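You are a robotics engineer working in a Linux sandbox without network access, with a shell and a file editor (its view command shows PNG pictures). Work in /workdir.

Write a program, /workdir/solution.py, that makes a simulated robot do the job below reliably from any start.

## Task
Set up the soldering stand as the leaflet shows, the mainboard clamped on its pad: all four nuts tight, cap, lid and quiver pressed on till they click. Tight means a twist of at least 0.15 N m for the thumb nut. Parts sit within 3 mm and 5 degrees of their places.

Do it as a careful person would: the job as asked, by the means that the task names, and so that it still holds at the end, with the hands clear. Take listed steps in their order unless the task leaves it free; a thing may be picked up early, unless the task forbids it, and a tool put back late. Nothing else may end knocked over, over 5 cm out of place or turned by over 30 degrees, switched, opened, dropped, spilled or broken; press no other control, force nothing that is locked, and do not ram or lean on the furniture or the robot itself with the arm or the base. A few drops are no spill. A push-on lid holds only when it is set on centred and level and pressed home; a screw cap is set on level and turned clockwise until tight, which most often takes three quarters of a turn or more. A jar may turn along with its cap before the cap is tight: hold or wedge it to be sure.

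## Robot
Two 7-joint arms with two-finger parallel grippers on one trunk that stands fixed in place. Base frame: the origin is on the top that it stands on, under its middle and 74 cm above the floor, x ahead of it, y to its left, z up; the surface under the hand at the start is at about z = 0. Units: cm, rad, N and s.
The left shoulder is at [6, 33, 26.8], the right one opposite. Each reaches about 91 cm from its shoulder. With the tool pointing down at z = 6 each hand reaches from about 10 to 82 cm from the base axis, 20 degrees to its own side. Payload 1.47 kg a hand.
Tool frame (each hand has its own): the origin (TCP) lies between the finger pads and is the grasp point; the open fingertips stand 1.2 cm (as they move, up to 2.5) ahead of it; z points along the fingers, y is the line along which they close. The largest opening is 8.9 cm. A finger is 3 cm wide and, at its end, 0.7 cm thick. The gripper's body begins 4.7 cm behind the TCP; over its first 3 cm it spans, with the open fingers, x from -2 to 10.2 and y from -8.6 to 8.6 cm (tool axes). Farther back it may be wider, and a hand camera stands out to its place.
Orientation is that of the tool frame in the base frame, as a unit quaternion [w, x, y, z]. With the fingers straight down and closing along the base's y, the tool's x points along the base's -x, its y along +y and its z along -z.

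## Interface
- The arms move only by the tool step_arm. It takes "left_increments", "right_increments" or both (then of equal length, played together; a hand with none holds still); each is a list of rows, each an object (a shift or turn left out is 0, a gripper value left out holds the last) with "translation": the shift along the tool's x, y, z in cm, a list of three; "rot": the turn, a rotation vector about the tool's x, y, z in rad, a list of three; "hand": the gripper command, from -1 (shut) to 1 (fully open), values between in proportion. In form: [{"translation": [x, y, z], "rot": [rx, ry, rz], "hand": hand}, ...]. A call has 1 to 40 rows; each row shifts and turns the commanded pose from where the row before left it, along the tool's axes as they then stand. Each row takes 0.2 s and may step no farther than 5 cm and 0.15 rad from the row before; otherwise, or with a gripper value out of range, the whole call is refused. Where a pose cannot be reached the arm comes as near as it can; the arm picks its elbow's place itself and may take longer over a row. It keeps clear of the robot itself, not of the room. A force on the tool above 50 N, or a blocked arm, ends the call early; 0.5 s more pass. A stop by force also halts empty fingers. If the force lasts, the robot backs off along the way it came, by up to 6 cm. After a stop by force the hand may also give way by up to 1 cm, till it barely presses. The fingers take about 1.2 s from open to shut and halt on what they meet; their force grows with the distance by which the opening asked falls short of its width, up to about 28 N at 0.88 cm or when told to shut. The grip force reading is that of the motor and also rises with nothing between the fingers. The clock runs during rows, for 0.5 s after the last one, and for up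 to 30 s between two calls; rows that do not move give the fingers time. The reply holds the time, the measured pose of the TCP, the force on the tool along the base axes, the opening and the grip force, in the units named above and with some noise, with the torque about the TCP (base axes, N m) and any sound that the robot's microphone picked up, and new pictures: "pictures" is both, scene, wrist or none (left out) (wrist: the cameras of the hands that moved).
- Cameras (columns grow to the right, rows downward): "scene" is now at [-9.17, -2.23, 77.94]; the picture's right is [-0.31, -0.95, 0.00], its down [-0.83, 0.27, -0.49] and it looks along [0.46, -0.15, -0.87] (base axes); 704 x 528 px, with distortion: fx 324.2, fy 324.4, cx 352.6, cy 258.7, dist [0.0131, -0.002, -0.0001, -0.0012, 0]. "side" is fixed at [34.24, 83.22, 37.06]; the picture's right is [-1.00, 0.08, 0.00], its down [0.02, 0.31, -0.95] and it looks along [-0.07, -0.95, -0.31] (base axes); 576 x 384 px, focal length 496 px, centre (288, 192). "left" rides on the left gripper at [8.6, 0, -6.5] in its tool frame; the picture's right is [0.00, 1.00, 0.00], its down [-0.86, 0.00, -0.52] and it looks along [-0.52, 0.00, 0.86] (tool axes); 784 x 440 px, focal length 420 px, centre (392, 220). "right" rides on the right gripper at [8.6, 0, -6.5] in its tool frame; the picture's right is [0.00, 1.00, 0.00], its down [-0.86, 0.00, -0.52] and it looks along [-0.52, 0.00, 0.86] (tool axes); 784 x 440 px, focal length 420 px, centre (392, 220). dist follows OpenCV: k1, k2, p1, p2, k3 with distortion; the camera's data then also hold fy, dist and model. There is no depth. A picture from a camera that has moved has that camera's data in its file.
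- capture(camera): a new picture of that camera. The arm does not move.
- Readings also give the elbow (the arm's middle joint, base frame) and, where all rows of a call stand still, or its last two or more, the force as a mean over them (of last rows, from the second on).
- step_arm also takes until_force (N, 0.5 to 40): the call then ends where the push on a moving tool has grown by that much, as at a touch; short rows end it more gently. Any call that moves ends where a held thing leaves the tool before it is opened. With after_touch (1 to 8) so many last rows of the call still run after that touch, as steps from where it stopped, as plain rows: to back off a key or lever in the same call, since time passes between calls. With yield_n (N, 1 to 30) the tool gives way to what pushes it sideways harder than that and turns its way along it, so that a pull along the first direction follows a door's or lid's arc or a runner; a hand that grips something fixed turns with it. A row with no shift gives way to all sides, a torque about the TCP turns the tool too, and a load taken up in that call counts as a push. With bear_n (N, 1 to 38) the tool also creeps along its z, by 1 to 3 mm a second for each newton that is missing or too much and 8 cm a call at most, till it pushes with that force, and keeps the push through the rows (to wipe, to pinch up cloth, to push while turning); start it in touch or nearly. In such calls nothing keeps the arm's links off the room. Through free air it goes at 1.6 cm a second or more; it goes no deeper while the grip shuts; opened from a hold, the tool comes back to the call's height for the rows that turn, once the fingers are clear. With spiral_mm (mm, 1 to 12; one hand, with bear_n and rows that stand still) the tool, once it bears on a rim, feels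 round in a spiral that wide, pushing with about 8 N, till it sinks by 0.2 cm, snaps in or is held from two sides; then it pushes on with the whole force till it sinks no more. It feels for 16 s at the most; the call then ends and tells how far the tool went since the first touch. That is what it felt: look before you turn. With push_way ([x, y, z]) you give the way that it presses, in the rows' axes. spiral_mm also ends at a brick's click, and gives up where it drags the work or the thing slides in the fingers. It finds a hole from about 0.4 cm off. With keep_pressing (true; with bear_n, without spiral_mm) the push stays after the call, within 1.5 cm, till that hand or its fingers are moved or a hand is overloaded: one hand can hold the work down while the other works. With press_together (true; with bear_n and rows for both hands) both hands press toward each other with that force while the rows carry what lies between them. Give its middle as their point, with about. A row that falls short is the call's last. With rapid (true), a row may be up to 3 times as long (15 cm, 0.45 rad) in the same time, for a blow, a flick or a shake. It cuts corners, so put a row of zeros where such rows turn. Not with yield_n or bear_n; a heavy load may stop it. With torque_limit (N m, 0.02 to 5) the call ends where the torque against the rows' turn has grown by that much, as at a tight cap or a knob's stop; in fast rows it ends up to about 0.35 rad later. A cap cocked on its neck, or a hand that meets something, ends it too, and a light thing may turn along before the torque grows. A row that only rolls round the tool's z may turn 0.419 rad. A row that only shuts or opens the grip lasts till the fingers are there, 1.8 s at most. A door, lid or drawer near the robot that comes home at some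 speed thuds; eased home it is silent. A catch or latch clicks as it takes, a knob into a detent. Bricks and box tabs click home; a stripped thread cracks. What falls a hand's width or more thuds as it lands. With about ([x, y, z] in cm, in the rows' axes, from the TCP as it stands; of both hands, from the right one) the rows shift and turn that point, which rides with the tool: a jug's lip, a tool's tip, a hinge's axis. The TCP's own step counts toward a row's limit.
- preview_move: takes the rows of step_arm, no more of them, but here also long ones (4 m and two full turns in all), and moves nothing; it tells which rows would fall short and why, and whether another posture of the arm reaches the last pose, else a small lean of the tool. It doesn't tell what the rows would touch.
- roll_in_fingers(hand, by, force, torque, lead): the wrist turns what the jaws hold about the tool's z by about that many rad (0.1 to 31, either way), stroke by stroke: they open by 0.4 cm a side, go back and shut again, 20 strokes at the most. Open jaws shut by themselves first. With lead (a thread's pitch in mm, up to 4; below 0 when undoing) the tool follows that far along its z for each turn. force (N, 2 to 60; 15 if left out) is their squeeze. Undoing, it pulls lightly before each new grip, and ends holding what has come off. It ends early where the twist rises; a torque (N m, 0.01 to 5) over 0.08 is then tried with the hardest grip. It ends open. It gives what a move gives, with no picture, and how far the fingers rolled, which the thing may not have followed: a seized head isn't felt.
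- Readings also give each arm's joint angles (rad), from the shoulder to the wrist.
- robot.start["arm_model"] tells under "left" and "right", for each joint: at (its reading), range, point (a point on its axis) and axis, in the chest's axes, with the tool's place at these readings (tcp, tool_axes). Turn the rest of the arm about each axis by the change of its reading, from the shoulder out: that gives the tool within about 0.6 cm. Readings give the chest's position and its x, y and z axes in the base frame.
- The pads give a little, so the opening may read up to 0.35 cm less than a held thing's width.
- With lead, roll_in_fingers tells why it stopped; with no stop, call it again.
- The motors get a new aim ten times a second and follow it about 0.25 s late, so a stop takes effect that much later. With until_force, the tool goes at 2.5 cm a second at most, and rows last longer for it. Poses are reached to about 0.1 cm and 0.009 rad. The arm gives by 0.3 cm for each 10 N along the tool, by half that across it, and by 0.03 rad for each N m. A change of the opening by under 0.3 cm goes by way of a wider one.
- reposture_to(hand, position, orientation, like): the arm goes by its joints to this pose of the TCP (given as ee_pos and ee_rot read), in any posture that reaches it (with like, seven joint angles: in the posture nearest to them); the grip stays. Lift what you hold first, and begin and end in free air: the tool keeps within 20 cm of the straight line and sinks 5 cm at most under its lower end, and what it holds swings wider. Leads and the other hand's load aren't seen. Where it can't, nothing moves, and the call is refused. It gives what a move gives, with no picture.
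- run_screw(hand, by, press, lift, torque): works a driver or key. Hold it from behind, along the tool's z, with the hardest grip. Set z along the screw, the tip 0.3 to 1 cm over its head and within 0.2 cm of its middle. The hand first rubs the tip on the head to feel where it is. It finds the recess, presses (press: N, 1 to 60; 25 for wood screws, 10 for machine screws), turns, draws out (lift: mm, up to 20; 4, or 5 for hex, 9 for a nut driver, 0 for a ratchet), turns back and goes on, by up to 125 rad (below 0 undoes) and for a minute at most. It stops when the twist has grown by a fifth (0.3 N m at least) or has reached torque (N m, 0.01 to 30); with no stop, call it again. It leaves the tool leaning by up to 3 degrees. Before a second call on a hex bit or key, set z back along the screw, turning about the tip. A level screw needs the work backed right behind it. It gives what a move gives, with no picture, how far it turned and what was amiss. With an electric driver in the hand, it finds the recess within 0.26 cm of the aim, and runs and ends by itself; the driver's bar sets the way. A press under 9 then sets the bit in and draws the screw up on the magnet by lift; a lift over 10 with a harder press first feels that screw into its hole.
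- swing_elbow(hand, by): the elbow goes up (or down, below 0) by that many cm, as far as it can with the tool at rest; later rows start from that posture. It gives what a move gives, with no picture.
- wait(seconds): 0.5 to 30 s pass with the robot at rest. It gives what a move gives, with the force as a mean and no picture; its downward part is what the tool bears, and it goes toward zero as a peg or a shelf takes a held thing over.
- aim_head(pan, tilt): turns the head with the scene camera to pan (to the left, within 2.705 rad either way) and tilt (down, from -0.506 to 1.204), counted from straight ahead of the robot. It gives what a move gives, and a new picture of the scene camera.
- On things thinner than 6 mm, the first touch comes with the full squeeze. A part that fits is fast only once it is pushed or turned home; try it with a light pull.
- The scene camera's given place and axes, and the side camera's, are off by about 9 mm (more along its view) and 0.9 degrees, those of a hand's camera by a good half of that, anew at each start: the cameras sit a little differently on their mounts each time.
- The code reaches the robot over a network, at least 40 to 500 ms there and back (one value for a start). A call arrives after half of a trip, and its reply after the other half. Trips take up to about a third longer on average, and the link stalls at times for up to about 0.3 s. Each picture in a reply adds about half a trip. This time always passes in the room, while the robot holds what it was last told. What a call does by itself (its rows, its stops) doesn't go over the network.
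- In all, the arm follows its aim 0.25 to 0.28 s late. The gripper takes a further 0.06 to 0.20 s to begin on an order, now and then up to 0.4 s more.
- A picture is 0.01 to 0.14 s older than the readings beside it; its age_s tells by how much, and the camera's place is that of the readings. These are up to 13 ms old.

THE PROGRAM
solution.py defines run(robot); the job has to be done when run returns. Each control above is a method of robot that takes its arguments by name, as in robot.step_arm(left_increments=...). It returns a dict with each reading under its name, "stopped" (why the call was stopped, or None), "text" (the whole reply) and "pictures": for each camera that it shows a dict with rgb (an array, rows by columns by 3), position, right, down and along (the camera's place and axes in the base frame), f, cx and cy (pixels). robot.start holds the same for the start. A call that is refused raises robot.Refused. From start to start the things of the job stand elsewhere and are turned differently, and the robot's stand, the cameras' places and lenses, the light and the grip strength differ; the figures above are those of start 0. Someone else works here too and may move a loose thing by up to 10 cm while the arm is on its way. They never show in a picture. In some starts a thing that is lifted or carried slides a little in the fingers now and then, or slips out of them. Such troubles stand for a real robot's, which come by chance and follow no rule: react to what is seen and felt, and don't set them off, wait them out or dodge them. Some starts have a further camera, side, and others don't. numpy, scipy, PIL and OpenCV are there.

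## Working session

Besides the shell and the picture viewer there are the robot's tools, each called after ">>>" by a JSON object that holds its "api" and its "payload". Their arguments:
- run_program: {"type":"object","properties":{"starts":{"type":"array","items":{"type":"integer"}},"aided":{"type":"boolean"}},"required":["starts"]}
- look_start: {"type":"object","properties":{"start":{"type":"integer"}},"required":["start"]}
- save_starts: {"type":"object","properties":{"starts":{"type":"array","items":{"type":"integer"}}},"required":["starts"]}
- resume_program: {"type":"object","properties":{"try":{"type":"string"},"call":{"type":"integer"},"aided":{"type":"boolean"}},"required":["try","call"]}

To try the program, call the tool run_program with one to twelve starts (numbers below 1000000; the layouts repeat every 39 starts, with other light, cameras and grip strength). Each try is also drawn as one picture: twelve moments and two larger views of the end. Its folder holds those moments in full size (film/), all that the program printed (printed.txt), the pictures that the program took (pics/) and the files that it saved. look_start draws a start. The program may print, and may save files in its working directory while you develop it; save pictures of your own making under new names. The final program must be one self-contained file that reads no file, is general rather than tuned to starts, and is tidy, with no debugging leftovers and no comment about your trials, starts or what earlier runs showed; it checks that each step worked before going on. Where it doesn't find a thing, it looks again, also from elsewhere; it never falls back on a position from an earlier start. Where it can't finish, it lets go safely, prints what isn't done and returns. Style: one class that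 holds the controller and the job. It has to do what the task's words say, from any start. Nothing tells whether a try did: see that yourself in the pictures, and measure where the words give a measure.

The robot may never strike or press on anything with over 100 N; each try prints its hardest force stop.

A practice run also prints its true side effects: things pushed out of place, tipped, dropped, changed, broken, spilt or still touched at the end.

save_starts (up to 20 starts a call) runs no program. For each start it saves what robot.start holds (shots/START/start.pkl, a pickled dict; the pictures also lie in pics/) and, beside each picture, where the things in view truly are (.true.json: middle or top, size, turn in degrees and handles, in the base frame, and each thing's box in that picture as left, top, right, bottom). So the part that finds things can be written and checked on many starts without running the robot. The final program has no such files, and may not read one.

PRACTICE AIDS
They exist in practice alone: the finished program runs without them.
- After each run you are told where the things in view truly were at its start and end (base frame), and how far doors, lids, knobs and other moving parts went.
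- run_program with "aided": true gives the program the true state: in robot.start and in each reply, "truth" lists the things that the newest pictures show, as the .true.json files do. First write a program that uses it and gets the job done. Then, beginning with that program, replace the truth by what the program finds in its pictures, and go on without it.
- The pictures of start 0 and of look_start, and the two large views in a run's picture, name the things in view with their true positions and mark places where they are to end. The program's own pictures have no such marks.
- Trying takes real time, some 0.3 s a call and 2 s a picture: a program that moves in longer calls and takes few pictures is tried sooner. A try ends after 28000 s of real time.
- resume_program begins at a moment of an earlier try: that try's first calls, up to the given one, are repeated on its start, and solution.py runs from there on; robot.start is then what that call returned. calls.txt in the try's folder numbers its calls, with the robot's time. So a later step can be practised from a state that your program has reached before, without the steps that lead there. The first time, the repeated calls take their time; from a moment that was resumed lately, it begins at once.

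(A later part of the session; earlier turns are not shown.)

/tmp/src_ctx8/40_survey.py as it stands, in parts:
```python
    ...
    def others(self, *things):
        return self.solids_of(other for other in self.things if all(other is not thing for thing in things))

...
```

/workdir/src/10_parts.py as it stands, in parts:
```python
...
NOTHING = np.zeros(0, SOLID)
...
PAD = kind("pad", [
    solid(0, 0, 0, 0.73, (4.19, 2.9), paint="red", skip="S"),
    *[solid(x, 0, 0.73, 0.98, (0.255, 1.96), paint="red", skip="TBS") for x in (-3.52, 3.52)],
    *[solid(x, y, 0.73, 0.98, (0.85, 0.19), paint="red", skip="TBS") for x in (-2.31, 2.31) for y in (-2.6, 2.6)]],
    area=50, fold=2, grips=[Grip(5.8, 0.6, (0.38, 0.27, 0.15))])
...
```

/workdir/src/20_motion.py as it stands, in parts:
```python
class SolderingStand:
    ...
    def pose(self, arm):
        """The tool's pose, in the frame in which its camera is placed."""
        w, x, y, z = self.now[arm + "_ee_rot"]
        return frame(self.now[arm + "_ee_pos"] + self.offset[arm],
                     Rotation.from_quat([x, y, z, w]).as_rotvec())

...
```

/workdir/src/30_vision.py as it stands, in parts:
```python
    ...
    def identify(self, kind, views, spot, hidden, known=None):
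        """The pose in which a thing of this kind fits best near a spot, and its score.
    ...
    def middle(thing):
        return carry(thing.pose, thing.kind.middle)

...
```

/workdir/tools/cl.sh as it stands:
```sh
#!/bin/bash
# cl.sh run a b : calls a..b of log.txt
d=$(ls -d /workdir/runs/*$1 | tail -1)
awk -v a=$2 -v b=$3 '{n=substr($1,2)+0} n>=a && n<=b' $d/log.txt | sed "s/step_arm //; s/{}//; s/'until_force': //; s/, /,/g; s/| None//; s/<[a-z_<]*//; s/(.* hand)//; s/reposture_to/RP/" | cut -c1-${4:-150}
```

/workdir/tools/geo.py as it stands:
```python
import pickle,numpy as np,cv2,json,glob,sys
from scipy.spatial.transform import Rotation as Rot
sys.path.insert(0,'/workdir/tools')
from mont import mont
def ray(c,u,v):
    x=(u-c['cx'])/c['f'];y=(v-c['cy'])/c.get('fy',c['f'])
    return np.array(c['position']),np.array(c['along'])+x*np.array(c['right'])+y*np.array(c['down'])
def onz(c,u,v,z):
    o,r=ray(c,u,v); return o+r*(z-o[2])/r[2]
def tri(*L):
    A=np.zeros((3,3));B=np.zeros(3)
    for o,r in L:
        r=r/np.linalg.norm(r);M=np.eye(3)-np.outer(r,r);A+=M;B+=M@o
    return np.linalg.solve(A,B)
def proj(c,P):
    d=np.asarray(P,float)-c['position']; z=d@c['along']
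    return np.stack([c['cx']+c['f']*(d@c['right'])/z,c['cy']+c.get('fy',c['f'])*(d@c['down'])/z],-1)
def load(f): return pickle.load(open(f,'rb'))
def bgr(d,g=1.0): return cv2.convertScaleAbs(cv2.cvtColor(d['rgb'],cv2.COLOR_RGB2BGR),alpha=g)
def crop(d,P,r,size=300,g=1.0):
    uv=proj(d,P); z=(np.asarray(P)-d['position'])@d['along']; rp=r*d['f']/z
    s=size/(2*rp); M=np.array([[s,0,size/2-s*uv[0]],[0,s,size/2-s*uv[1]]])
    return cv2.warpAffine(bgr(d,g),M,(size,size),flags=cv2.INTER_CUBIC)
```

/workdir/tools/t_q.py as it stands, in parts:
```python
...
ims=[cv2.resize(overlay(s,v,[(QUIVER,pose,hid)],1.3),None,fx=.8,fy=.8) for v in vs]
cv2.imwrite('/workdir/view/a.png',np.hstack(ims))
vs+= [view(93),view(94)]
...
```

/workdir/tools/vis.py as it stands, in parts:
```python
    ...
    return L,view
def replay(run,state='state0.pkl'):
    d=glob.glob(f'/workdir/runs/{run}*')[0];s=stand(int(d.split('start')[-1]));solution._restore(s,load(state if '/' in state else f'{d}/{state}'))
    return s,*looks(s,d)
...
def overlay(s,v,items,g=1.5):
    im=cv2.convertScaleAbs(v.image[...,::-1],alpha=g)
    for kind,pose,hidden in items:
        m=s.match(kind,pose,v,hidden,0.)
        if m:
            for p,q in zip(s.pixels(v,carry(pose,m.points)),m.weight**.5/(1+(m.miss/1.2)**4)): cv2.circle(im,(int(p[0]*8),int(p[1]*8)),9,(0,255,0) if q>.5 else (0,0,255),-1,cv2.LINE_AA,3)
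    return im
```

>>> {"api": "run_program", "payload": {"starts": [137,145,124,138,130,144,149,125,132,142,119,135]}}

```text
start 137: the program ran to its end; ended at 1604 s after 691 calls; force stops 0; side effects: none; picture: runs/015_start137/film.png
truly, at the start (base frame, cm): soldering stand base middle [28.3, -37.0, 2.4], turned -90.0 degrees; small heat pad middle [18.1, 2.7, 0.8], turned -32.0 degrees; customer mainboard middle [22.3, -14.7, 1.5], turned -90.0 degrees; black spacer middle [16.1, -39.2, 0.5], turned -104.0 degrees; black spacer middle [44.1, -39.2, 0.5], turned 119.0 degrees; black spacer middle [28.1, 5.0, 0.5], turned 95.0 degrees; black spacer middle [15.4, -33.2, 0.5], turned 96.0 degrees; clamp bar middle [38.9, -9.9, 1.6], turned 0.0 degrees; clamp bar middle [43.5, -9.9, 1.6], turned 0.0 degrees; large solder reel middle [45.6, -63.9, 1.4], turned 50.0 degrees; sealed rosin tin middle [29.6, -70.8, 1.4], turned 83.0 degrees; brass wool pot middle [10.8, -67.9, 1.9], turned 94.0 degrees; tip wiper middle [42.4, -46.2, 0.7], turned -23.0 degrees; cordless iron middle [19.2, -76.0, 2.1], turned -100.0 degrees; thumb nut middle [39.3, -25.1, 0.7], turned 34.0 degrees; thumb nut middle [50.7, -7.0, 0.7], turned 64.0 degrees
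truly, at the end (base frame, cm): soldering stand base middle [28.3, -37.0, 2.4], turned -90.0 degrees; small heat pad middle [28.3, -35.5, 1.5], turned -90.0 degrees; customer mainboard middle [28.3, -35.5, 2.0], turned -89.0 degrees; black spacer middle [24.3, -32.7, 1.5], turned -42.0 degrees; black spacer middle [24.3, -38.2, 1.5], turned -22.0 degrees; black spacer middle [15.4, -33.3, 0.5], turned 96.0 degrees; clamp bar middle [28.2, -32.7, 2.3], turned -90.0 degrees; clamp bar middle [28.4, -38.3, 2.3], turned -90.0 degrees; large solder reel middle [31.5, -25.9, 2.4], turned 95.0 degrees; sealed rosin tin middle [24.5, -26.1, 1.9], turned 158.0 degrees; brass wool pot middle [31.7, -43.8, 2.4], turned 138.0 degrees; tip wiper middle [24.2, -44.0, 1.7], turned -90.0 degrees; cordless iron middle [27.8, -49.3, 10.7], turned -96.0 degrees; thumb nut middle [39.3, -25.1, 0.7], turned 34.0 degrees; thumb nut middle [50.7, -7.0, 0.7], turned 64.0 degrees; thumb nut middle [39.7, 7.2, 0.7], turned 167.0 degrees

start 145: the program ran to its end; ended at 2262 s after 758 calls; force stops 0; side effects: st iron is still touched; picture: runs/015_start145/film.png
truly, at the start (base frame, cm): soldering stand base middle [23.3, -22.0, 2.4], turned -90.0 degrees; small heat pad middle [37.5, 18.9, 0.8], turned 43.0 degrees; customer mainboard middle [17.6, 0.7, 1.5], turned -88.0 degrees; black spacer middle [20.4, 6.4, 1.0], turned 171.0 degrees; black spacer middle [37.7, -7.1, 0.5], turned -92.0 degrees; black spacer middle [24.1, -5.0, 0.7], turned -7.0 degrees; black spacer middle [39.7, -3.8, 0.8], turned -65.0 degrees; clamp bar middle [34.0, 6.1, 1.6], turned 2.0 degrees; clamp bar middle [38.6, 6.3, 1.6], turned 2.0 degrees; large solder reel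 middle [28.8, -64.6, 1.7], turned 97.0 degrees; sealed rosin tin middle [14.4, -45.9, 1.4], turned -93.0 degrees; brass wool pot middle [5.3, -17.4, 1.4], turned 138.0 degrees; tip wiper middle [36.2, -15.1, 0.7], turned 99.0 degrees; cordless iron middle [26.8, -59.6, 2.1], turned -88.0 degrees; thumb nut middle [46.6, 2.9, 0.7], turned -84.0 degrees; thumb nut middle [2.9, -11.0, 0.7], turned -170.0 degrees
truly, at the end (base frame, cm): soldering stand base middle [23.2, -21.8, 2.4], turned -90.0 degrees; small heat pad middle [23.3, -20.3, 1.5], turned -90.0 degrees; customer mainboard middle [23.4, -20.2, 2.0], turned -91.0 degrees; black spacer middle [27.3, -23.0, 1.5], turned 129.0 degrees; black spacer middle [19.3, -17.5, 1.5], turned -100.0 degrees; black spacer middle [27.3, -17.4, 1.5], turned 100.0 degrees; black spacer middle [19.3, -23.1, 1.5], turned -60.0 degrees; clamp bar middle [23.3, -17.5, 2.3], turned -91.0 degrees; clamp bar middle [23.2, -23.0, 2.3], turned -89.0 degrees; large solder reel middle [26.4, -10.7, 2.4], turned -129.0 degrees; sealed rosin tin middle [19.5, -10.8, 1.9], turned 42.0 degrees; brass wool pot middle [26.7, -28.6, 2.4], turned 77.0 degrees; tip wiper middle [19.2, -28.7, 1.7], turned -89.0 degrees; cordless iron middle [19.8, -34.0, 9.3], turned -94.0 degrees; thumb nut middle [27.2, -23.1, 3.2], turned -165.0 degrees; thumb nut middle [19.3, -17.4, 3.2], turned -63.0 degrees

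start 124: the program ran to its end; ended at 1921 s after 704 calls; force stops 0; side effects: none; picture: runs/015_start124/film.png
truly, at the start (base frame, cm): soldering stand base middle [29.5, -22.3, 2.4], turned 0.0 degrees; small heat pad middle [43.9, 18.1, 0.5], turned 108.0 degrees; customer mainboard middle [27.5, -4.3, 1.5], turned -90.0 degrees; black spacer middle [33.8, -12.0, 0.5], turned -56.0 degrees; black spacer middle [60.0, 0.0, 0.5], turned 7.0 degrees; black spacer middle [29.7, 4.3, 1.0], turned 127.0 degrees; black spacer middle [26.1, -34.8, 0.5], turned -18.0 degrees; clamp bar middle [44.2, 0.5, 1.6], turned 0.0 degrees; clamp bar middle [48.8, 0.5, 1.6], turned 0.0 degrees; large solder reel middle [38.8, -55.0, 1.9], turned 76.0 degrees; sealed rosin tin middle [31.1, -68.5, 0.9], turned -150.0 degrees; brass wool pot middle [42.1, -72.7, 1.4], turned -94.0 degrees; tip wiper middle [36.5, -47.0, 1.2], turned -53.0 degrees; cordless iron middle [34.7, -61.8, 2.1], turned -89.0 degrees; thumb nut middle [55.7, -2.6, 0.7], turned 178.0 degrees; thumb nut middle [49.0, -15.6, 0.7], turned -102.0 degrees
truly, at the end (base frame, cm): soldering stand base middle [30.9, -21.7, 2.4], turned 3.0 degrees; small heat pad middle [29.5, -21.8, 1.5], turned -178.0 degrees; customer mainboard middle [29.4, -21.8, 2.0], turned 3.0 degrees; black spacer middle [26.4, -17.9, 1.5], turned -35.0 degrees; black spacer middle [26.9, -25.9, 1.5], turned -50.0 degrees; black spacer middle [32.0, -17.7, 1.5], turned 39.0 degrees; clamp bar middle [26.7, -21.8, 2.3], turned 3.0 degrees; clamp bar middle [32.3, -21.6, 2.3], turned 3.0 degrees; large solder reel middle [19.8, -19.0, 2.4], turned 155.0 degrees; sealed rosin tin middle [20.2, -26.0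, 1.9], turned -58.0 degrees; brass wool pot middle [37.5, -18.0, 2.4], turned -17.0 degrees; tip wiper middle [38.2, -25.4, 1.7], turned 2.0 degrees; cordless iron middle [43.1, -21.7, 10.7], turned -5.0 degrees; thumb nut middle [32.1, -17.7, 3.2], turned 95.0 degrees; thumb nut middle [26.8, -25.9, 3.6], turned -118.0 degrees; thumb nut middle [32.4, -25.7, 3.2], turned 82.0 degrees

start 138: the program crashed; ended at 1987 s after 586 calls; force stops 0; side effects: st quiver is still touched; picture: runs/015_start138/film.png
truly, at the start (base frame, cm): soldering stand base middle [31.9, 8.1, 2.4], turned 91.0 degrees; small heat pad middle [21.5, 45.2, 0.9], turned -10.0 degrees; customer mainboard middle [27.6, 30.7, 1.5], turned -90.0 degrees; black spacer middle [45.9, 14.6, 0.5], turned -39.0 degrees; black spacer middle [20.7, 37.0, 0.5], turned 21.0 degrees; black spacer middle [5.1, 19.1, 0.5], turned -8.0 degrees; black spacer middle [13.3, 13.6, 0.5], turned -18.0 degrees; clamp bar middle [44.2, 35.5, 1.6], turned 0.0 degrees; clamp bar middle [48.8, 35.5, 1.6], turned 0.0 degrees; large solder reel middle [45.3, -2.6, 1.4], turned 75.0 degrees; sealed rosin tin middle [52.5, -17.4, 0.9], turned 89.0 degrees; brass wool pot middle [29.7, -14.8, 1.9], turned 119.0 degrees; tip wiper middle [34.9, -37.5, 0.7], turned -77.0 degrees; cordless iron middle [34.2, -28.7, 2.1], turned -88.0 degrees; thumb nut middle [30.4, 47.8, 0.7], turned 179.0 degrees; thumb nut middle [34.6, 27.1, 1.2], turned 71.0 degrees
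truly, at the end (base frame, cm): soldering stand base middle [31.9, 8.1, 2.4], turned 91.0 degrees; small heat pad middle [32.0, 6.6, 1.5], turned -89.0 degrees; customer mainboard middle [32.1, 6.6, 2.0], turned 91.0 degrees; black spacer middle [36.0, 3.9, 1.5], turned -57.0 degrees; black spacer middle [28.0, 3.8, 1.5], turned -67.0 degrees; black spacer middle [28.0, 9.4, 1.5], turned 24.0 degrees; black spacer middle [35.9, 9.5, 1.5], turned -33.0 degrees; clamp bar middle [31.9, 9.4, 2.3], turned -89.0 degrees; clamp bar middle [32.0, 3.8, 2.3], turned -89.0 degrees; large solder reel middle [28.9, -2.9, 2.4], turned 79.0 degrees; sealed rosin tin middle [35.9, -2.7, 1.9], turned 135.0 degrees; brass wool pot middle [28.4, 14.8, 2.4], turned 136.0 degrees; tip wiper middle [35.9, 15.1, 1.7], turned 91.0 degrees; cordless iron middle [34.2, -28.7, 2.1], turned -88.0 degrees; thumb nut middle [36.0, 3.9, 3.2], turned 109.0 degrees; thumb nut middle [27.9, 9.4, 3.2], turned 12.0 degrees
^^^^^^
  File "solution.py", line 792, in approach
    low = held and self.low_route(arm, poses)
                   ~~~~~~~~~~~~~~^^^^^^^^^^^^
  File "solution.py", line 657, in low_route
    way = [start, *self.level_legs(arm, start, postures[0])]
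                   ~~~~~~~~~~~~~~~^^^^^^^^^^^^^^^^^^^^^^^^^
  File "solution.py", line 636, in level_legs
    return [end] if middle is None else self.level_legs(arm, start, middle) + self.level_legs(arm, middle, end)
                                        ~~~~~~~~~~~~~~~^^^^^^^^^^^^^^^^^^^^
  File "solution.py", line 636, in level_legs
    return [end] if middle is None else self.level_legs(arm, start, middle) + self.level_legs(arm, middle, end)
                                                                              ~~~~~~~~~~~~~~~^^^^^^^^^^^^^^^^^^
  File "solution.py", line 636, in level_legs
    return [end] if middle is None else self.level_legs(arm, start, middle) + self.level_legs(arm, middle, end)
                                        ~~~~~~~~~~~~~~~^^^^^^^^^^^^^^^^^^^^
  [Previous line repeated 981 more times]
  File "solution.py", line 635, in level_legs
    middle = self.solve(arm, shifted(self.tool_at(arm, middle), UP * sag), middle)
  File "solution.py", line 511, in solve
    error = np.r_[pose[:3, 3] - tool[:3, 3], 30 * turn_of(pose @ inverse(tool))]
                                                  ~~~~~~~^^^^^^^^^^^^^^^^^^^^^^
  File "solution.py", line 44, in turn_of
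    return Rotation.from_matrix(pose[:3, :3]).as_rotvec()
           ~~~~~~~~~~~~~~~~~~~~^^^^^^^^^^^^^^
  File "scipy/spatial/transform/_rotation.pyx", line 1151, in scipy.spatial.transform._rotation.Rotation.from_matrix
    if not (np.all(np.isfinite(atol)) and np.all(np.isfinite(rtol))):
            ~~~~~~^^^^^^^^^^^^^^^^^^^
    return _wrapreduction_any_all(a, np.logical_and, 'all', axis, out,
                                  keepdims=keepdims, where=where)
    return reduction(axis=axis, out=out, **passkwargs)
RecursionError: maximum recursion depth exceeded

start 130: the program ran to its end; ended at 81 s after 51 calls; force stops 0; side effects: none; picture: runs/015_start130/film.png
truly, at the start (base frame, cm): soldering stand base middle [33.3, -2.0, 2.4], turned -90.0 degrees; small heat pad middle [29.9, 39.6, 0.8], turned -120.0 degrees; customer mainboard middle [27.6, 20.7, 1.5], turned -90.0 degrees; black spacer middle [52.6, 23.7, 0.7], turned 86.0 degrees; black spacer middle [49.0, 1.4, 0.5], turned -21.0 degrees; black spacer middle [49.3, 6.1, 0.5], turned -126.0 degrees; black spacer middle [44.8, 39.3, 0.5], turned 85.0 degrees; clamp bar middle [44.2, 25.5, 1.6], turned 0.0 degrees; clamp bar middle [48.8, 25.5, 1.6], turned 0.0 degrees; large solder reel middle [20.3, -14.2, 1.4], turned -158.0 degrees; sealed rosin tin middle [22.5, -30.7, 1.4], turned 172.0 degrees; brass wool pot middle [32.8, -27.6, 1.9], turned -49.0 degrees; tip wiper middle [48.0, -10.2, 0.7], turned 7.0 degrees; cordless iron middle [32.6, -40.4, 2.1], turned -104.0 degrees; thumb nut middle [12.8, 1.8, 0.7], turned -99.0 degrees; thumb nut middle [49.2, 11.8, 0.7], turned -86.0 degrees
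truly, at the end (base frame, cm): soldering stand base middle [33.3, -2.0, 2.4], turned -90.0 degrees; small heat pad middle [29.9, 39.6, 0.8], turned -120.0 degrees; customer mainboard middle [27.6, 20.7, 1.5], turned -90.0 degrees; black spacer middle [52.6, 23.7, 0.7], turned 86.0 degrees; black spacer middle [49.0, 1.4, 0.5], turned -21.0 degrees; black spacer middle [49.3, 6.1, 0.5], turned -126.0 degrees; black spacer middle [44.8, 39.3, 0.5], turned 85.0 degrees; clamp bar middle [44.2, 25.5, 1.6], turned 0.0 degrees; clamp bar middle [48.8, 25.5, 1.6], turned 0.0 degrees; large solder reel middle [20.3, -14.2, 1.4], turned -158.0 degrees; sealed rosin tin middle [22.5, -30.7, 1.4], turned 172.0 degrees; brass wool pot middle [32.8, -27.6, 1.9], turned -49.0 degrees; tip wiper middle [48.0, -10.2, 0.7], turned 7.0 degrees; cordless iron middle [32.6, -40.4, 2.1], turned -104.0 degrees; thumb nut middle [12.8, 1.8, 0.7], turned -99.0 degrees; thumb nut middle [49.2, 11.8, 0.7], turned -86.0 degrees

start 144: the program ran to its end; ended at 1940 s after 572 calls; force stops 0; side effects: none; picture: runs/015_start144/film.png
truly, at the start (base frame, cm): soldering stand base middle [34.0, 7.4, 2.4], turned -90.0 degrees; small heat pad middle [22.7, 47.3, 1.0], turned 27.0 degrees; customer mainboard middle [21.3, 36.0, 1.5], turned -103.0 degrees; black spacer middle [45.4, 46.5, 0.7], turned -22.0 degrees; black spacer middle [53.7, 31.6, 0.5], turned 15.0 degrees; black spacer middle [44.8, 19.1, 0.5], turned 111.0 degrees; black spacer middle [34.5, 38.7, 1.0], turned 14.0 degrees; clamp bar middle [38.6, 36.9, 1.6], turned -13.0 degrees; clamp bar middle [43.1, 35.9, 1.6], turned -13.0 degrees; large solder reel middle [35.8, -13.3, 1.9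], turned -5.0 degrees; sealed rosin tin middle [57.0, -19.4, 0.9], turned -92.0 degrees; brass wool pot middle [19.7, 9.0, 1.4], turned -87.0 degrees; tip wiper middle [48.2, -22.9, 1.2], turned 124.0 degrees; cordless iron middle [35.1, -26.5, 2.1], turned -90.0 degrees; thumb nut middle [52.6, 35.5, 0.7], turned 74.0 degrees; thumb nut middle [9.5, 15.4, 0.7], turned -127.0 degrees
truly, at the end (base frame, cm): soldering stand base middle [34.0, 7.5, 2.4], turned -90.0 degrees; small heat pad middle [34.0, 9.0, 1.5], turned -90.0 degrees; customer mainboard middle [34.1, 9.0, 2.0], turned -89.0 degrees; black spacer middle [30.0, 6.2, 1.5], turned 156.0 degrees; black spacer middle [38.1, 11.7, 1.5], turned -119.0 degrees; black spacer middle [30.0, 11.7, 1.5], turned 78.0 degrees; black spacer middle [38.0, 6.1, 1.5], turned -69.0 degrees; clamp bar middle [34.1, 11.7, 2.3], turned -90.0 degrees; clamp bar middle [34.1, 6.1, 2.3], turned -90.0 degrees; large solder reel middle [37.3, 18.5, 2.4], turned 26.0 degrees; sealed rosin tin middle [30.3, 18.6, 1.9], turned 12.0 degrees; brass wool pot middle [37.4, 0.7, 2.4], turned -71.0 degrees; tip wiper middle [29.9, 0.4, 1.7], turned -90.0 degrees; cordless iron middle [33.5, -4.7, 10.7], turned -93.0 degrees; thumb nut middle [38.0, 11.8, 3.2], turned 16.0 degrees; thumb nut middle [30.0, 6.2, 3.2], turned -157.0 degrees

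start 149: the program ran to its end; ended at 2058 s after 588 calls; force stops 0; side effects: none; picture: runs/015_start149/film.png
truly, at the start (base frame, cm): soldering stand base middle [33.3, -32.0, 2.4], turned -90.0 degrees; small heat pad middle [21.0, 4.3, 0.8], turned 175.0 degrees; customer mainboard middle [27.6, -9.3, 1.5], turned -90.0 degrees; black spacer middle [51.9, 2.9, 0.8], turned 41.0 degrees; black spacer middle [32.2, -15.3, 0.7], turned -175.0 degrees; black spacer middle [46.5, 9.6, 0.5], turned -120.0 degrees; black spacer middle [23.3, -20.6, 0.5], turned 14.0 degrees; clamp bar middle [44.2, -4.5, 1.6], turned 0.0 degrees; clamp bar middle [48.8, -4.5, 1.6], turned 0.0 degrees; large solder reel middle [41.4, -51.8, 1.9], turned -87.0 degrees; sealed rosin tin middle [38.3, -78.1, 0.9], turned 129.0 degrees; tip wiper middle [46.6, -41.4, 0.7], turned 102.0 degrees; cordless iron middle [31.7, -65.8, 2.1], turned -87.0 degrees; thumb nut middle [45.8, -25.4, 0.7], turned 62.0 degrees; thumb nut middle [16.2, -23.7, 0.7], turned -4.0 degrees; thumb nut middle [57.5, -1.0, 0.7], turned 77.0 degrees
truly, at the end (base frame, cm): soldering stand base middle [33.3, -32.1, 2.4], turned -90.0 degrees; small heat pad middle [33.3, -30.5, 1.5], turned -90.0 degrees; customer mainboard middle [33.2, -30.5, 2.0], turned -89.0 degrees; black spacer middle [37.3, -27.8, 1.5], turned 37.0 degrees; black spacer middle [29.3, -33.4, 1.5], turned -145.0 degrees; black spacer middle [29.3, -27.8, 1.5], turned -136.0 degrees; black spacer middle [37.3, -33.3, 1.5], turned -25.0 degrees; clamp bar middle [33.3, -27.8, 2.3], turned -90.0 degrees; clamp bar middle [33.3, -33.3, 2.3], turned -90.0 degrees; large solder reel middle [36.5, -21.0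, 2.4], turned -42.0 degrees; sealed rosin tin middle [29.6, -21.0, 1.9], turned -139.0 degrees; brass wool pot middle [36.7, -38.9, 2.4], turned -25.0 degrees; tip wiper middle [29.3, -39.1, 1.7], turned 90.0 degrees; cordless iron middle [32.8, -44.3, 10.7], turned -94.0 degrees; thumb nut middle [29.3, -33.4, 3.2], turned -5.0 degrees; thumb nut middle [37.3, -33.3, 3.2], turned -143.0 degrees

start 125: the program ran to its end; ended at 516 s after 170 calls; force stops 0; side effects: none; picture: runs/015_start125/film.png
truly, at the start (base frame, cm): soldering stand base middle [35.9, -25.6, 2.4], turned -87.0 degrees; small heat pad middle [36.6, 4.6, 1.0], turned -112.0 degrees; customer mainboard middle [27.5, -4.3, 1.5], turned -90.0 degrees; black spacer middle [40.7, -3.8, 1.0], turned -87.0 degrees; black spacer middle [12.5, 5.1, 0.5], turned -2.0 degrees; black spacer middle [46.3, -17.5, 0.5], turned 126.0 degrees; black spacer middle [42.6, 14.2, 0.5], turned -51.0 degrees; clamp bar middle [44.2, 0.5, 1.6], turned 0.0 degrees; clamp bar middle [48.8, 0.5, 1.6], turned 0.0 degrees; large solder reel middle [39.4, -50.0, 1.9], turned 90.0 degrees; sealed rosin tin middle [26.2, -70.2, 0.9], turned 96.0 degrees; brass wool pot middle [47.7, -69.6, 1.4], turned -42.0 degrees; tip wiper middle [22.1, -50.4, 1.2], turned 116.0 degrees; cordless iron middle [35.2, -62.0, 2.1], turned -89.0 degrees; thumb nut middle [20.6, 16.2, 0.7], turned -21.0 degrees; thumb nut middle [49.4, -10.5, 1.0], turned -172.0 degrees
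truly, at the end (base frame, cm): soldering stand base middle [35.9, -25.6, 2.4], turned -87.0 degrees; small heat pad middle [38.8, 3.9, 1.0], turned -112.0 degrees; customer mainboard middle [27.6, -4.3, 1.5], turned -90.0 degrees; black spacer middle [40.7, -3.8, 1.0], turned -87.0 degrees; black spacer middle [12.5, 5.1, 0.5], turned -2.0 degrees; black spacer middle [46.3, -17.5, 0.5], turned 126.0 degrees; black spacer middle [42.6, 14.2, 0.5], turned -51.0 degrees; clamp bar middle [44.2, 0.5, 1.6], turned 0.0 degrees; clamp bar middle [48.8, 0.5, 1.6], turned 0.0 degrees; large solder reel middle [39.4, -50.0, 1.9], turned 90.0 degrees; sealed rosin tin middle [26.2, -70.2, 0.9], turned 96.0 degrees; brass wool pot middle [47.7, -69.6, 1.4], turned -42.0 degrees; tip wiper middle [22.1, -50.4, 1.2], turned 116.0 degrees; cordless iron middle [35.2, -62.0, 2.1], turned -89.0 degrees; thumb nut middle [20.6, 16.2, 0.7], turned -21.0 degrees; thumb nut middle [49.4, -10.5, 1.0], turned -172.0 degrees

start 132: the program ran to its end; ended at 2017 s after 621 calls; force stops 0; side effects: none; picture: runs/015_start132/film.png
truly, at the start (base frame, cm): soldering stand base middle [31.8, 8.7, 2.4], turned -88.0 degrees; small heat pad middle [58.4, 36.6, 0.5], turned -67.0 degrees; customer mainboard middle [27.6, 30.7, 1.5], turned -90.0 degrees; black spacer middle [7.4, 15.1, 0.5], turned -144.0 degrees; black spacer middle [12.8, 26.8, 0.5], turned 22.0 degrees; black spacer middle [44.1, 48.9, 0.5], turned 128.0 degrees; clamp bar middle [44.2, 35.5, 1.6], turned 0.0 degrees; clamp bar middle [48.8, 35.5, 1.6], turned 0.0 degrees; large solder reel middle [45.8, -4.4, 1.4], turned 109.0 degrees; sealed rosin tin middle [38.5, -20.4,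 1.4], turned 44.0 degrees; brass wool pot middle [25.9, -22.2, 1.9], turned 83.0 degrees; tip wiper middle [10.7, -4.8, 0.7], turned 39.0 degrees; cordless iron middle [36.7, -27.3, 2.1], turned -90.0 degrees; thumb nut middle [29.2, 48.3, 0.7], turned -156.0 degrees; thumb nut middle [46.0, 13.8, 0.7], turned -25.0 degrees; thumb nut middle [48.4, 45.5, 0.9], turned -162.0 degrees
truly, at the end (base frame, cm): soldering stand base middle [31.8, 8.7, 2.4], turned -88.0 degrees; small heat pad middle [31.8, 10.2, 1.5], turned 92.0 degrees; customer mainboard middle [31.7, 10.2, 2.0], turned -88.0 degrees; black spacer middle [27.6, 12.9, 1.5], turned 54.0 degrees; black spacer middle [35.6, 13.2, 1.5], turned 22.0 degrees; black spacer middle [27.9, 7.2, 1.5], turned 69.0 degrees; clamp bar middle [31.9, 7.3, 2.3], turned -88.0 degrees; clamp bar middle [31.7, 13.0, 2.3], turned -88.0 degrees; large solder reel middle [34.5, 19.9, 2.4], turned 126.0 degrees; sealed rosin tin middle [27.6, 19.5, 1.9], turned 91.0 degrees; brass wool pot middle [35.5, 2.1, 2.4], turned 101.0 degrees; tip wiper middle [28.1, 1.6, 1.7], turned 92.0 degrees; cordless iron middle [31.8, -3.5, 10.7], turned -93.0 degrees; thumb nut middle [27.9, 7.2, 3.2], turned 103.0 degrees; thumb nut middle [27.6, 12.8, 3.2], turned -49.0 degrees; thumb nut middle [35.9, 7.6, 3.2], turned -138.0 degrees

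start 142: the program ran to its end; ended at 2143 s after 649 calls; force stops 0; side effects: none; picture: runs/015_start142/film.png
truly, at the start (base frame, cm): soldering stand base middle [28.9, -6.1, 2.4], turned 10.0 degrees; small heat pad middle [42.7, 34.8, 0.8], turned 46.0 degrees; customer mainboard middle [22.8, 17.3, 1.5], turned -91.0 degrees; black spacer middle [35.8, 6.2, 0.5], turned 39.0 degrees; black spacer middle [43.5, 9.7, 0.5], turned 113.0 degrees; black spacer middle [14.3, 22.4, 0.5], turned 13.0 degrees; black spacer middle [15.3, 11.8, 0.5], turned -11.0 degrees; clamp bar middle [39.5, 21.8, 1.6], turned -1.0 degrees; clamp bar middle [44.1, 21.7, 1.6], turned -1.0 degrees; large solder reel middle [17.4, -28.2, 1.8], turned -156.0 degrees; sealed rosin tin middle [35.2, -29.2, 1.4], turned 44.0 degrees; brass wool pot middle [43.3, -25.5, 1.9], turned -27.0 degrees; tip wiper middle [54.8, -35.0, 0.7], turned 40.0 degrees; cordless iron middle [31.7, -42.3, 2.0], turned -90.0 degrees; thumb nut middle [29.2, 11.0, 1.0], turned 2.0 degrees; thumb nut middle [24.5, 29.9, 1.2], turned -56.0 degrees
truly, at the end (base frame, cm): soldering stand base middle [28.9, -6.1, 2.4], turned 10.0 degrees; small heat pad middle [27.5, -6.4, 1.5], turned 10.0 degrees; customer mainboard middle [27.5, -6.5, 2.0], turned 11.0 degrees; black spacer middle [29.5, -2.0, 1.5], turned 34.0 degrees; black spacer middle [30.9, -9.7, 1.5], turned -133.0 degrees; black spacer middle [24.0, -2.9, 1.5], turned 122.0 degrees; black spacer middle [25.4, -10.8, 1.5], turned -29.0 degrees; clamp bar middle [30.2, -5.9, 2.3], turned 10.0 degrees; clamp bar middle [24.7, -6.9, 2.3], turned 11.0 degrees; large solder reel middle [17.5, -5.0, 2.4], turned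 102.0 degrees; sealed rosin tin middle [18.9, -11.7, 1.9], turned 100.0 degrees; brass wool pot middle [35.1, -1.5, 2.4], turned -32.0 degrees; tip wiper middle [36.5, -8.8, 1.7], turned -170.0 degrees; cordless iron middle [41.0, -4.4, 10.7], turned 22.0 degrees; thumb nut middle [24.0, -2.9, 3.2], turned -86.0 degrees; thumb nut middle [25.4, -10.8, 3.2], turned -106.0 degrees

start 119: the program ran to its end; ended at 2544 s after 887 calls; force stops 0; side effects: none; picture: runs/015_start119/film.png
truly, at the start (base frame, cm): soldering stand base middle [28.3, -17.0, 2.4], turned -90.0 degrees; small heat pad middle [15.3, 22.8, 0.8], turned -88.0 degrees; customer mainboard middle [11.9, 5.4, 1.5], turned -93.0 degrees; black spacer middle [14.6, -15.4, 0.5], turned -134.0 degrees; black spacer middle [48.0, 17.2, 0.5], turned -95.0 degrees; black spacer middle [44.0, -13.3, 0.5], turned 81.0 degrees; black spacer middle [38.8, -10.7, 0.5], turned -24.0 degrees; clamp bar middle [28.8, 9.3, 1.6], turned -3.0 degrees; clamp bar middle [33.4, 9.1, 1.6], turned -3.0 degrees; large solder reel middle [27.8, -64.4, 1.4], turned 68.0 degrees; sealed rosin tin middle [44.0, -38.4, 1.4], turned 66.0 degrees; brass wool pot middle [28.5, -42.9, 1.9], turned 177.0 degrees; tip wiper middle [17.8, -35.2, 1.1], turned -170.0 degrees; cordless iron middle [31.7, -52.3, 2.1], turned -90.0 degrees; thumb nut middle [40.2, 11.8, 0.7], turned 165.0 degrees; thumb nut middle [32.9, 23.2, 0.7], turned 20.0 degrees
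truly, at the end (base frame, cm): soldering stand base middle [28.3, -16.9, 2.4], turned -90.0 degrees; small heat pad middle [28.3, -15.4, 1.5], turned -90.0 degrees; customer mainboard middle [28.3, -15.4, 2.0], turned -88.0 degrees; black spacer middle [32.3, -18.2, 1.5], turned -127.0 degrees; black spacer middle [24.3, -12.6, 1.5], turned -145.0 degrees; black spacer middle [24.3, -18.2, 1.5], turned -23.0 degrees; black spacer middle [32.3, -12.6, 1.5], turned -21.0 degrees; clamp bar middle [28.2, -12.6, 2.3], turned 90.0 degrees; clamp bar middle [28.3, -18.3, 2.3], turned -90.0 degrees; large solder reel middle [31.4, -5.9, 2.4], turned 173.0 degrees; sealed rosin tin middle [24.5, -5.8, 1.9], turned 157.0 degrees; brass wool pot middle [31.7, -23.7, 2.4], turned -138.0 degrees; tip wiper middle [24.3, -23.9, 1.7], turned -90.0 degrees; cordless iron middle [12.1, -69.3, 0.8], turned -180.0 degrees; thumb nut middle [24.3, -12.6, 3.2], turned 68.0 degrees; thumb nut middle [32.3, -12.6, 3.2], turned 128.0 degrees

start 135: the program ran to its end; ended at 2559 s after 770 calls; force stops 0; side effects: none; picture: runs/015_start135/film.png
truly, at the start (base frame, cm): soldering stand base middle [22.2, -16.2, 2.4], turned -88.0 degrees; small heat pad middle [37.4, -2.6, 0.5], turned -178.0 degrees; customer mainboard middle [12.1, 11.0, 1.5], turned -98.0 degrees; black spacer middle [9.4, -12.7, 0.5], turned -107.0 degrees; black spacer middle [32.9, -19.1, 0.5], turned 167.0 degrees; black spacer middle [34.2, 5.5, 1.0], turned 79.0 degrees; black spacer middle [9.0, 19.3, 1.0], turned -162.0 degrees; clamp bar middle [29.2, 13.6, 1.6], turned -8.0 degrees; clamp bar middle [33.8, 13.0, 1.6], turned -8.0 degrees; large solder reel middle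 [36.3, -31.5, 1.4], turned -56.0 degrees; sealed rosin tin middle [16.1, -37.5, 1.4], turned 91.0 degrees; brass wool pot middle [32.3, -45.4, 1.9], turned 14.0 degrees; tip wiper middle [34.2, -24.2, 0.7], turned -4.0 degrees; cordless iron middle [26.7, -52.3, 2.1], turned -90.0 degrees; thumb nut middle [49.6, 10.1, 0.7], turned 15.0 degrees; thumb nut middle [35.6, -14.9, 0.7], turned -98.0 degrees
truly, at the end (base frame, cm): soldering stand base middle [22.2, -16.3, 2.4], turned -88.0 degrees; small heat pad middle [22.2, -14.7, 1.5], turned 92.0 degrees; customer mainboard middle [22.2, -14.7, 2.0], turned -87.0 degrees; black spacer middle [26.2, -17.4, 1.5], turned -152.0 degrees; black spacer middle [26.0, -11.8, 1.5], turned -178.0 degrees; black spacer middle [18.2, -17.6, 1.5], turned 57.0 degrees; black spacer middle [18.1, -12.1, 1.5], turned -25.0 degrees; clamp bar middle [22.0, -12.0, 2.3], turned -88.0 degrees; clamp bar middle [22.2, -17.5, 2.3], turned -89.0 degrees; large solder reel middle [25.1, -5.1, 2.4], turned -39.0 degrees; sealed rosin tin middle [18.2, -5.4, 1.9], turned -177.0 degrees; brass wool pot middle [25.8, -22.9, 2.4], turned 75.0 degrees; tip wiper middle [18.4, -23.4, 1.7], turned 92.0 degrees; cordless iron middle [15.1, -27.4, 2.1], turned -115.0 degrees; thumb nut middle [18.1, -12.1, 3.2], turned -165.0 degrees; thumb nut middle [26.2, -17.4, 3.2], turned 44.0 degrees
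```

```bash
cd /workdir; for d in runs/015_*; do echo -n "${d#runs/015_start}: "; grep -h "FAILED\|RESULT\|FELL\|NO BASE" $d/printed.txt | sed -E 's/ #[0-9]+//; s/ \[[-0-9. ]+\]//; s/\.[0-9] / /' | tr '\n' ';' | cut -c1-420; echo; done
```

```text
119: 2527 FAILED 19 iron;2543 RESULT undone ['iron'] failed;

124: 580 FELL nut from 4.2;802 FAILED 8 nut;1920 RESULT undone ['nut'] failed;

125: 170 FELL pad from 0.6;515 RESULT TIME CAP at 0 pad failed [];

130: 81 NO BASE;

132: 2016 RESULT undone [] failed [];

135: 2109 FAILED 17 lid;2558 RESULT TIME CAP at 19 iron failed;

137: 998 FAILED 5 spacer;1604 RESULT undone ['spacer', 'nut', 'nut', 'nut', 'nut'] failed;

138:     if not s.fill(seat): s.note('FAILED',s.tag); failed.append(k);

142: 2142 RESULT undone [] failed [];

144: 1940 RESULT undone [] failed [];

145: 2240 FAILED 19 iron;2262 RESULT undone ['quiver', 'iron'] failed;

149: 2058 RESULT undone [] failed [];
```

View /workdir/runs/015_start149/film.png

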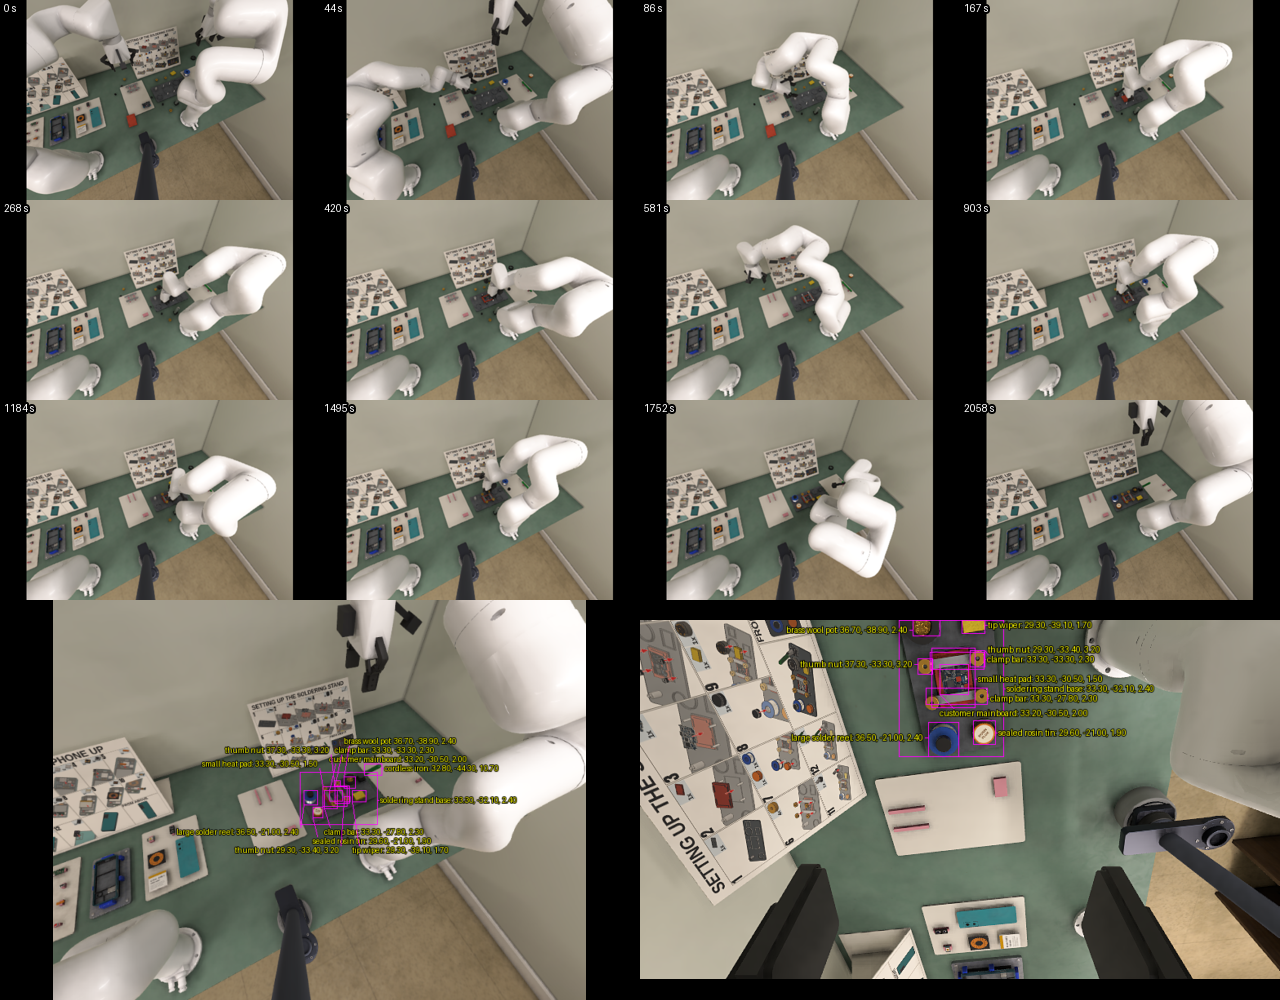

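```bash
cd /workdir; cat runs/015_start130/printed.txt | grep -v "^ *$" | cut -c1-200 | head; echo; python3 tools/lg.py 015_start125 100 600 "" 45 | cut -c1-170
```

```text
33.2 #19     base [33.6 -1.9 -1.5] 1 0.13
56.0 #35     base [33.6 -2.  -1.4] 1 0.09
81.1 #51     base [33.7 -1.8 -1.6] 1 0.15
81.1 #51 NO BASE

110#52 calibration [np.float64(.87),np.float64(.86),np.float64(.85),np.float64(.85),np.float64(.83),np.float64(.83)]
110#52 right mount [.04 .48 .92] [-.0083 .0005 -.0019] base [35.868 -25.529 .091] [-.0006 -.0007 -1.5114] .85
110#52 ===== 0 pad
152#57 locate pad [36.48 4.65 .56] 4 .84
152#57 plan pad right direct 1.43 [. . 2.55] lean 0 slants [4,0] to [35.8 -24. 1.1] 0 
160#61 follow pad [.1 -.03 -.] .004 .78
168#64 hold pad [-.08 .19 2.5] change [.01 .19 -.] [. -.004 -.045] .64
170#64 FELL pad [36.5 4.4 .8] from .6
170#65 ODD lower<lift stopped in row 3 (right hand): the held thing left the tool
171#66 ODD rise<views_from<views_on<loc stopped in row 2 (right hand): the held thing left the tool
186#72 locate pad [38.82 3.96 .62] 0 .89
186#72 plan pad
202#76 locate bar [44.14 .54 1.38] 5 .85
216#80 locate bar [48.77 .55 1.35] 1 .84
234#86 locate spacer [42.49 14.33 .13] 1 .85
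249#91 locate spacer [40.66 -3.7 .62] 1 .85
262#95 locate pad [38.78 4.04 .6] 0 .92
262#95 plan pad
278#99 locate bar [44.12 .62 1.37] 1 .73
292#103 locate bar [48.74 .59 1.34] 0 .82
307#108 locate spacer [42.5 14.32 .1] 1 .85
322#113 locate spacer [40.65 -3.71 .59] 1 .85
335#117 locate pad [38.78 4.06 .6] 0 .91
335#117 plan pad
351#121 locate bar [44.14 .61 1.36] 1 .75
365#125 locate bar [48.72 .61 1.36] 0 .81
379#130 locate spacer [42.49 14.34 .12] 1 .84
394#135 locate spacer [40.66 -3.7 .58] 1 .84
408#139 locate pad [38.76 4.05 .6] 0 .92
408#139 plan pad
424#143 locate bar [44.11 .63 1.35] 1 .75
437#147 locate bar [48.74 .6 1.34] 1 .82
452#152 locate spacer [42.49 14.31 .12] 0 .85
467#157 locate spacer [40.64 -3.69 .59] 1 .86
480#161 locate pad [38.78 4.04 .58] 0 .94
480#161 plan pad
496#165 locate bar [44.15 .59 1.33] 1 .75
510#169 locate bar [48.73 .6 1.35] 1 .81
516#170 RESULT TIME CAP at 0 pad failed []
```

```bash
cd /workdir; tools/cl.sh 015_start125 59 66 130; cat > tools/t_a.py <<'E'
from vis import *
s,L,view=replay('015_start125','state0.pkl')
idx=[i for i,l in enumerate(L) if 111<l['t']<190];print([(i,L[i]['caller'],round(L[i]['t'])) for i in idx])
t=[t for t in s.things if t.kind is PAD][0];print(t.pose.round(3))
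vs=[view(i) for i in idx]
p,sc=s.identify(PAD,vs[:2],s.middle(t),s.others(t),known=t.pose);print(p.round(3),sc)
ims=[cv2.resize(overlay(s,v,[(PAD,p,NOTHING)],1.2),None,fx=.8,fy=.8) for v in vs[:4]]
cv2.imwrite('/workdir/view/a.png',np.vstack([np.hstack(ims[:2]),np.hstack(ims[2:4])]))
E
cd tools; python3 t_a.py
```

```text
#59 t157.0 RP r n0 swing  -> [35.99,4.86,14.0] F[1.5,0.1,0.9] w8.87 g0.0 q[0.79,0.13,0.14,2.16,-0.12,0.83,-0.18]  | q[0.79,0.13,0.
#60 t158.6 r n3 approach  -> [35.99,4.72,7.61] F[0.1,-0.6,0.4] w8.87 g0.0 q[0.88,0.25,0.04,2.21,-0.13,0.65,-0.16]  | 
#61 t160.1 r n1 grip  -> [35.98,4.7,7.62] F[0.1,-0.6,0.6] w7.19 g0.1 q[0.88,0.25,0.04,2.22,-0.13,0.65,-0.16]  | 
#62 t162.7 r n7 lower {4.0} -> [36.27,4.76,4.53] F[-0.1,0.2,-0.3] w7.19 g0.0 q[0.88,0.32,0.03,2.22,-0.15,0.58,-0.15]  | 
#63 t166.0 r n12 lower {3.0} -> [36.3,4.76,3.07] F[-0.6,-0.3,-0.3] w7.19 g0.1 q[0.88,0.36,0.03,2.22,-0.16,0.54,-0.14]  | 
#64 t168.2 r n1 grip  -> [36.34,4.83,3.38] F[0.0,-0.8,5.4] w5.49 g22.6 q[0.89,0.35,0.02,2.22,-0.17,0.54,-0.14]  | 
#65 t170.1 r n11 lower {9.0} -> [36.19,4.65,3.6] F[-2.8,0.3,3.4] w3.56 g5.8 q[0.88,0.35,0.03,2.22,-0.16,0.55,-0.15] | row 3 : the 
#66 t171.4 r n4 rise  -> [36.38,4.56,4.95] F[0.6,1.6,1.9] w0.0 g22.7 q[0.87,0.31,0.04,2.22,-0.15,0.57,-0.15] | row 2 : the held th
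[(19, 'views_from', 144), (20, 'views_from', 152), (21, 'seize', 160), (22, 'seize', 168), (23, 'views_from', 180), (24, 'views_from', 186)]
[[ 0.38 -0.93 -0.04 36.59]
 [ 0.93  0.38 -0.    4.67]
 [ 0.02 -0.03  1.    0.32]
 [ 0.    0.    0.    1.  ]]
[[ 0.37 -0.92 -0.07 36.48]
 [ 0.93  0.37  0.02  4.65]
 [ 0.01 -0.08  1.    0.56]
 [ 0.    0.    0.    1.  ]] 0.8448387193005423
```

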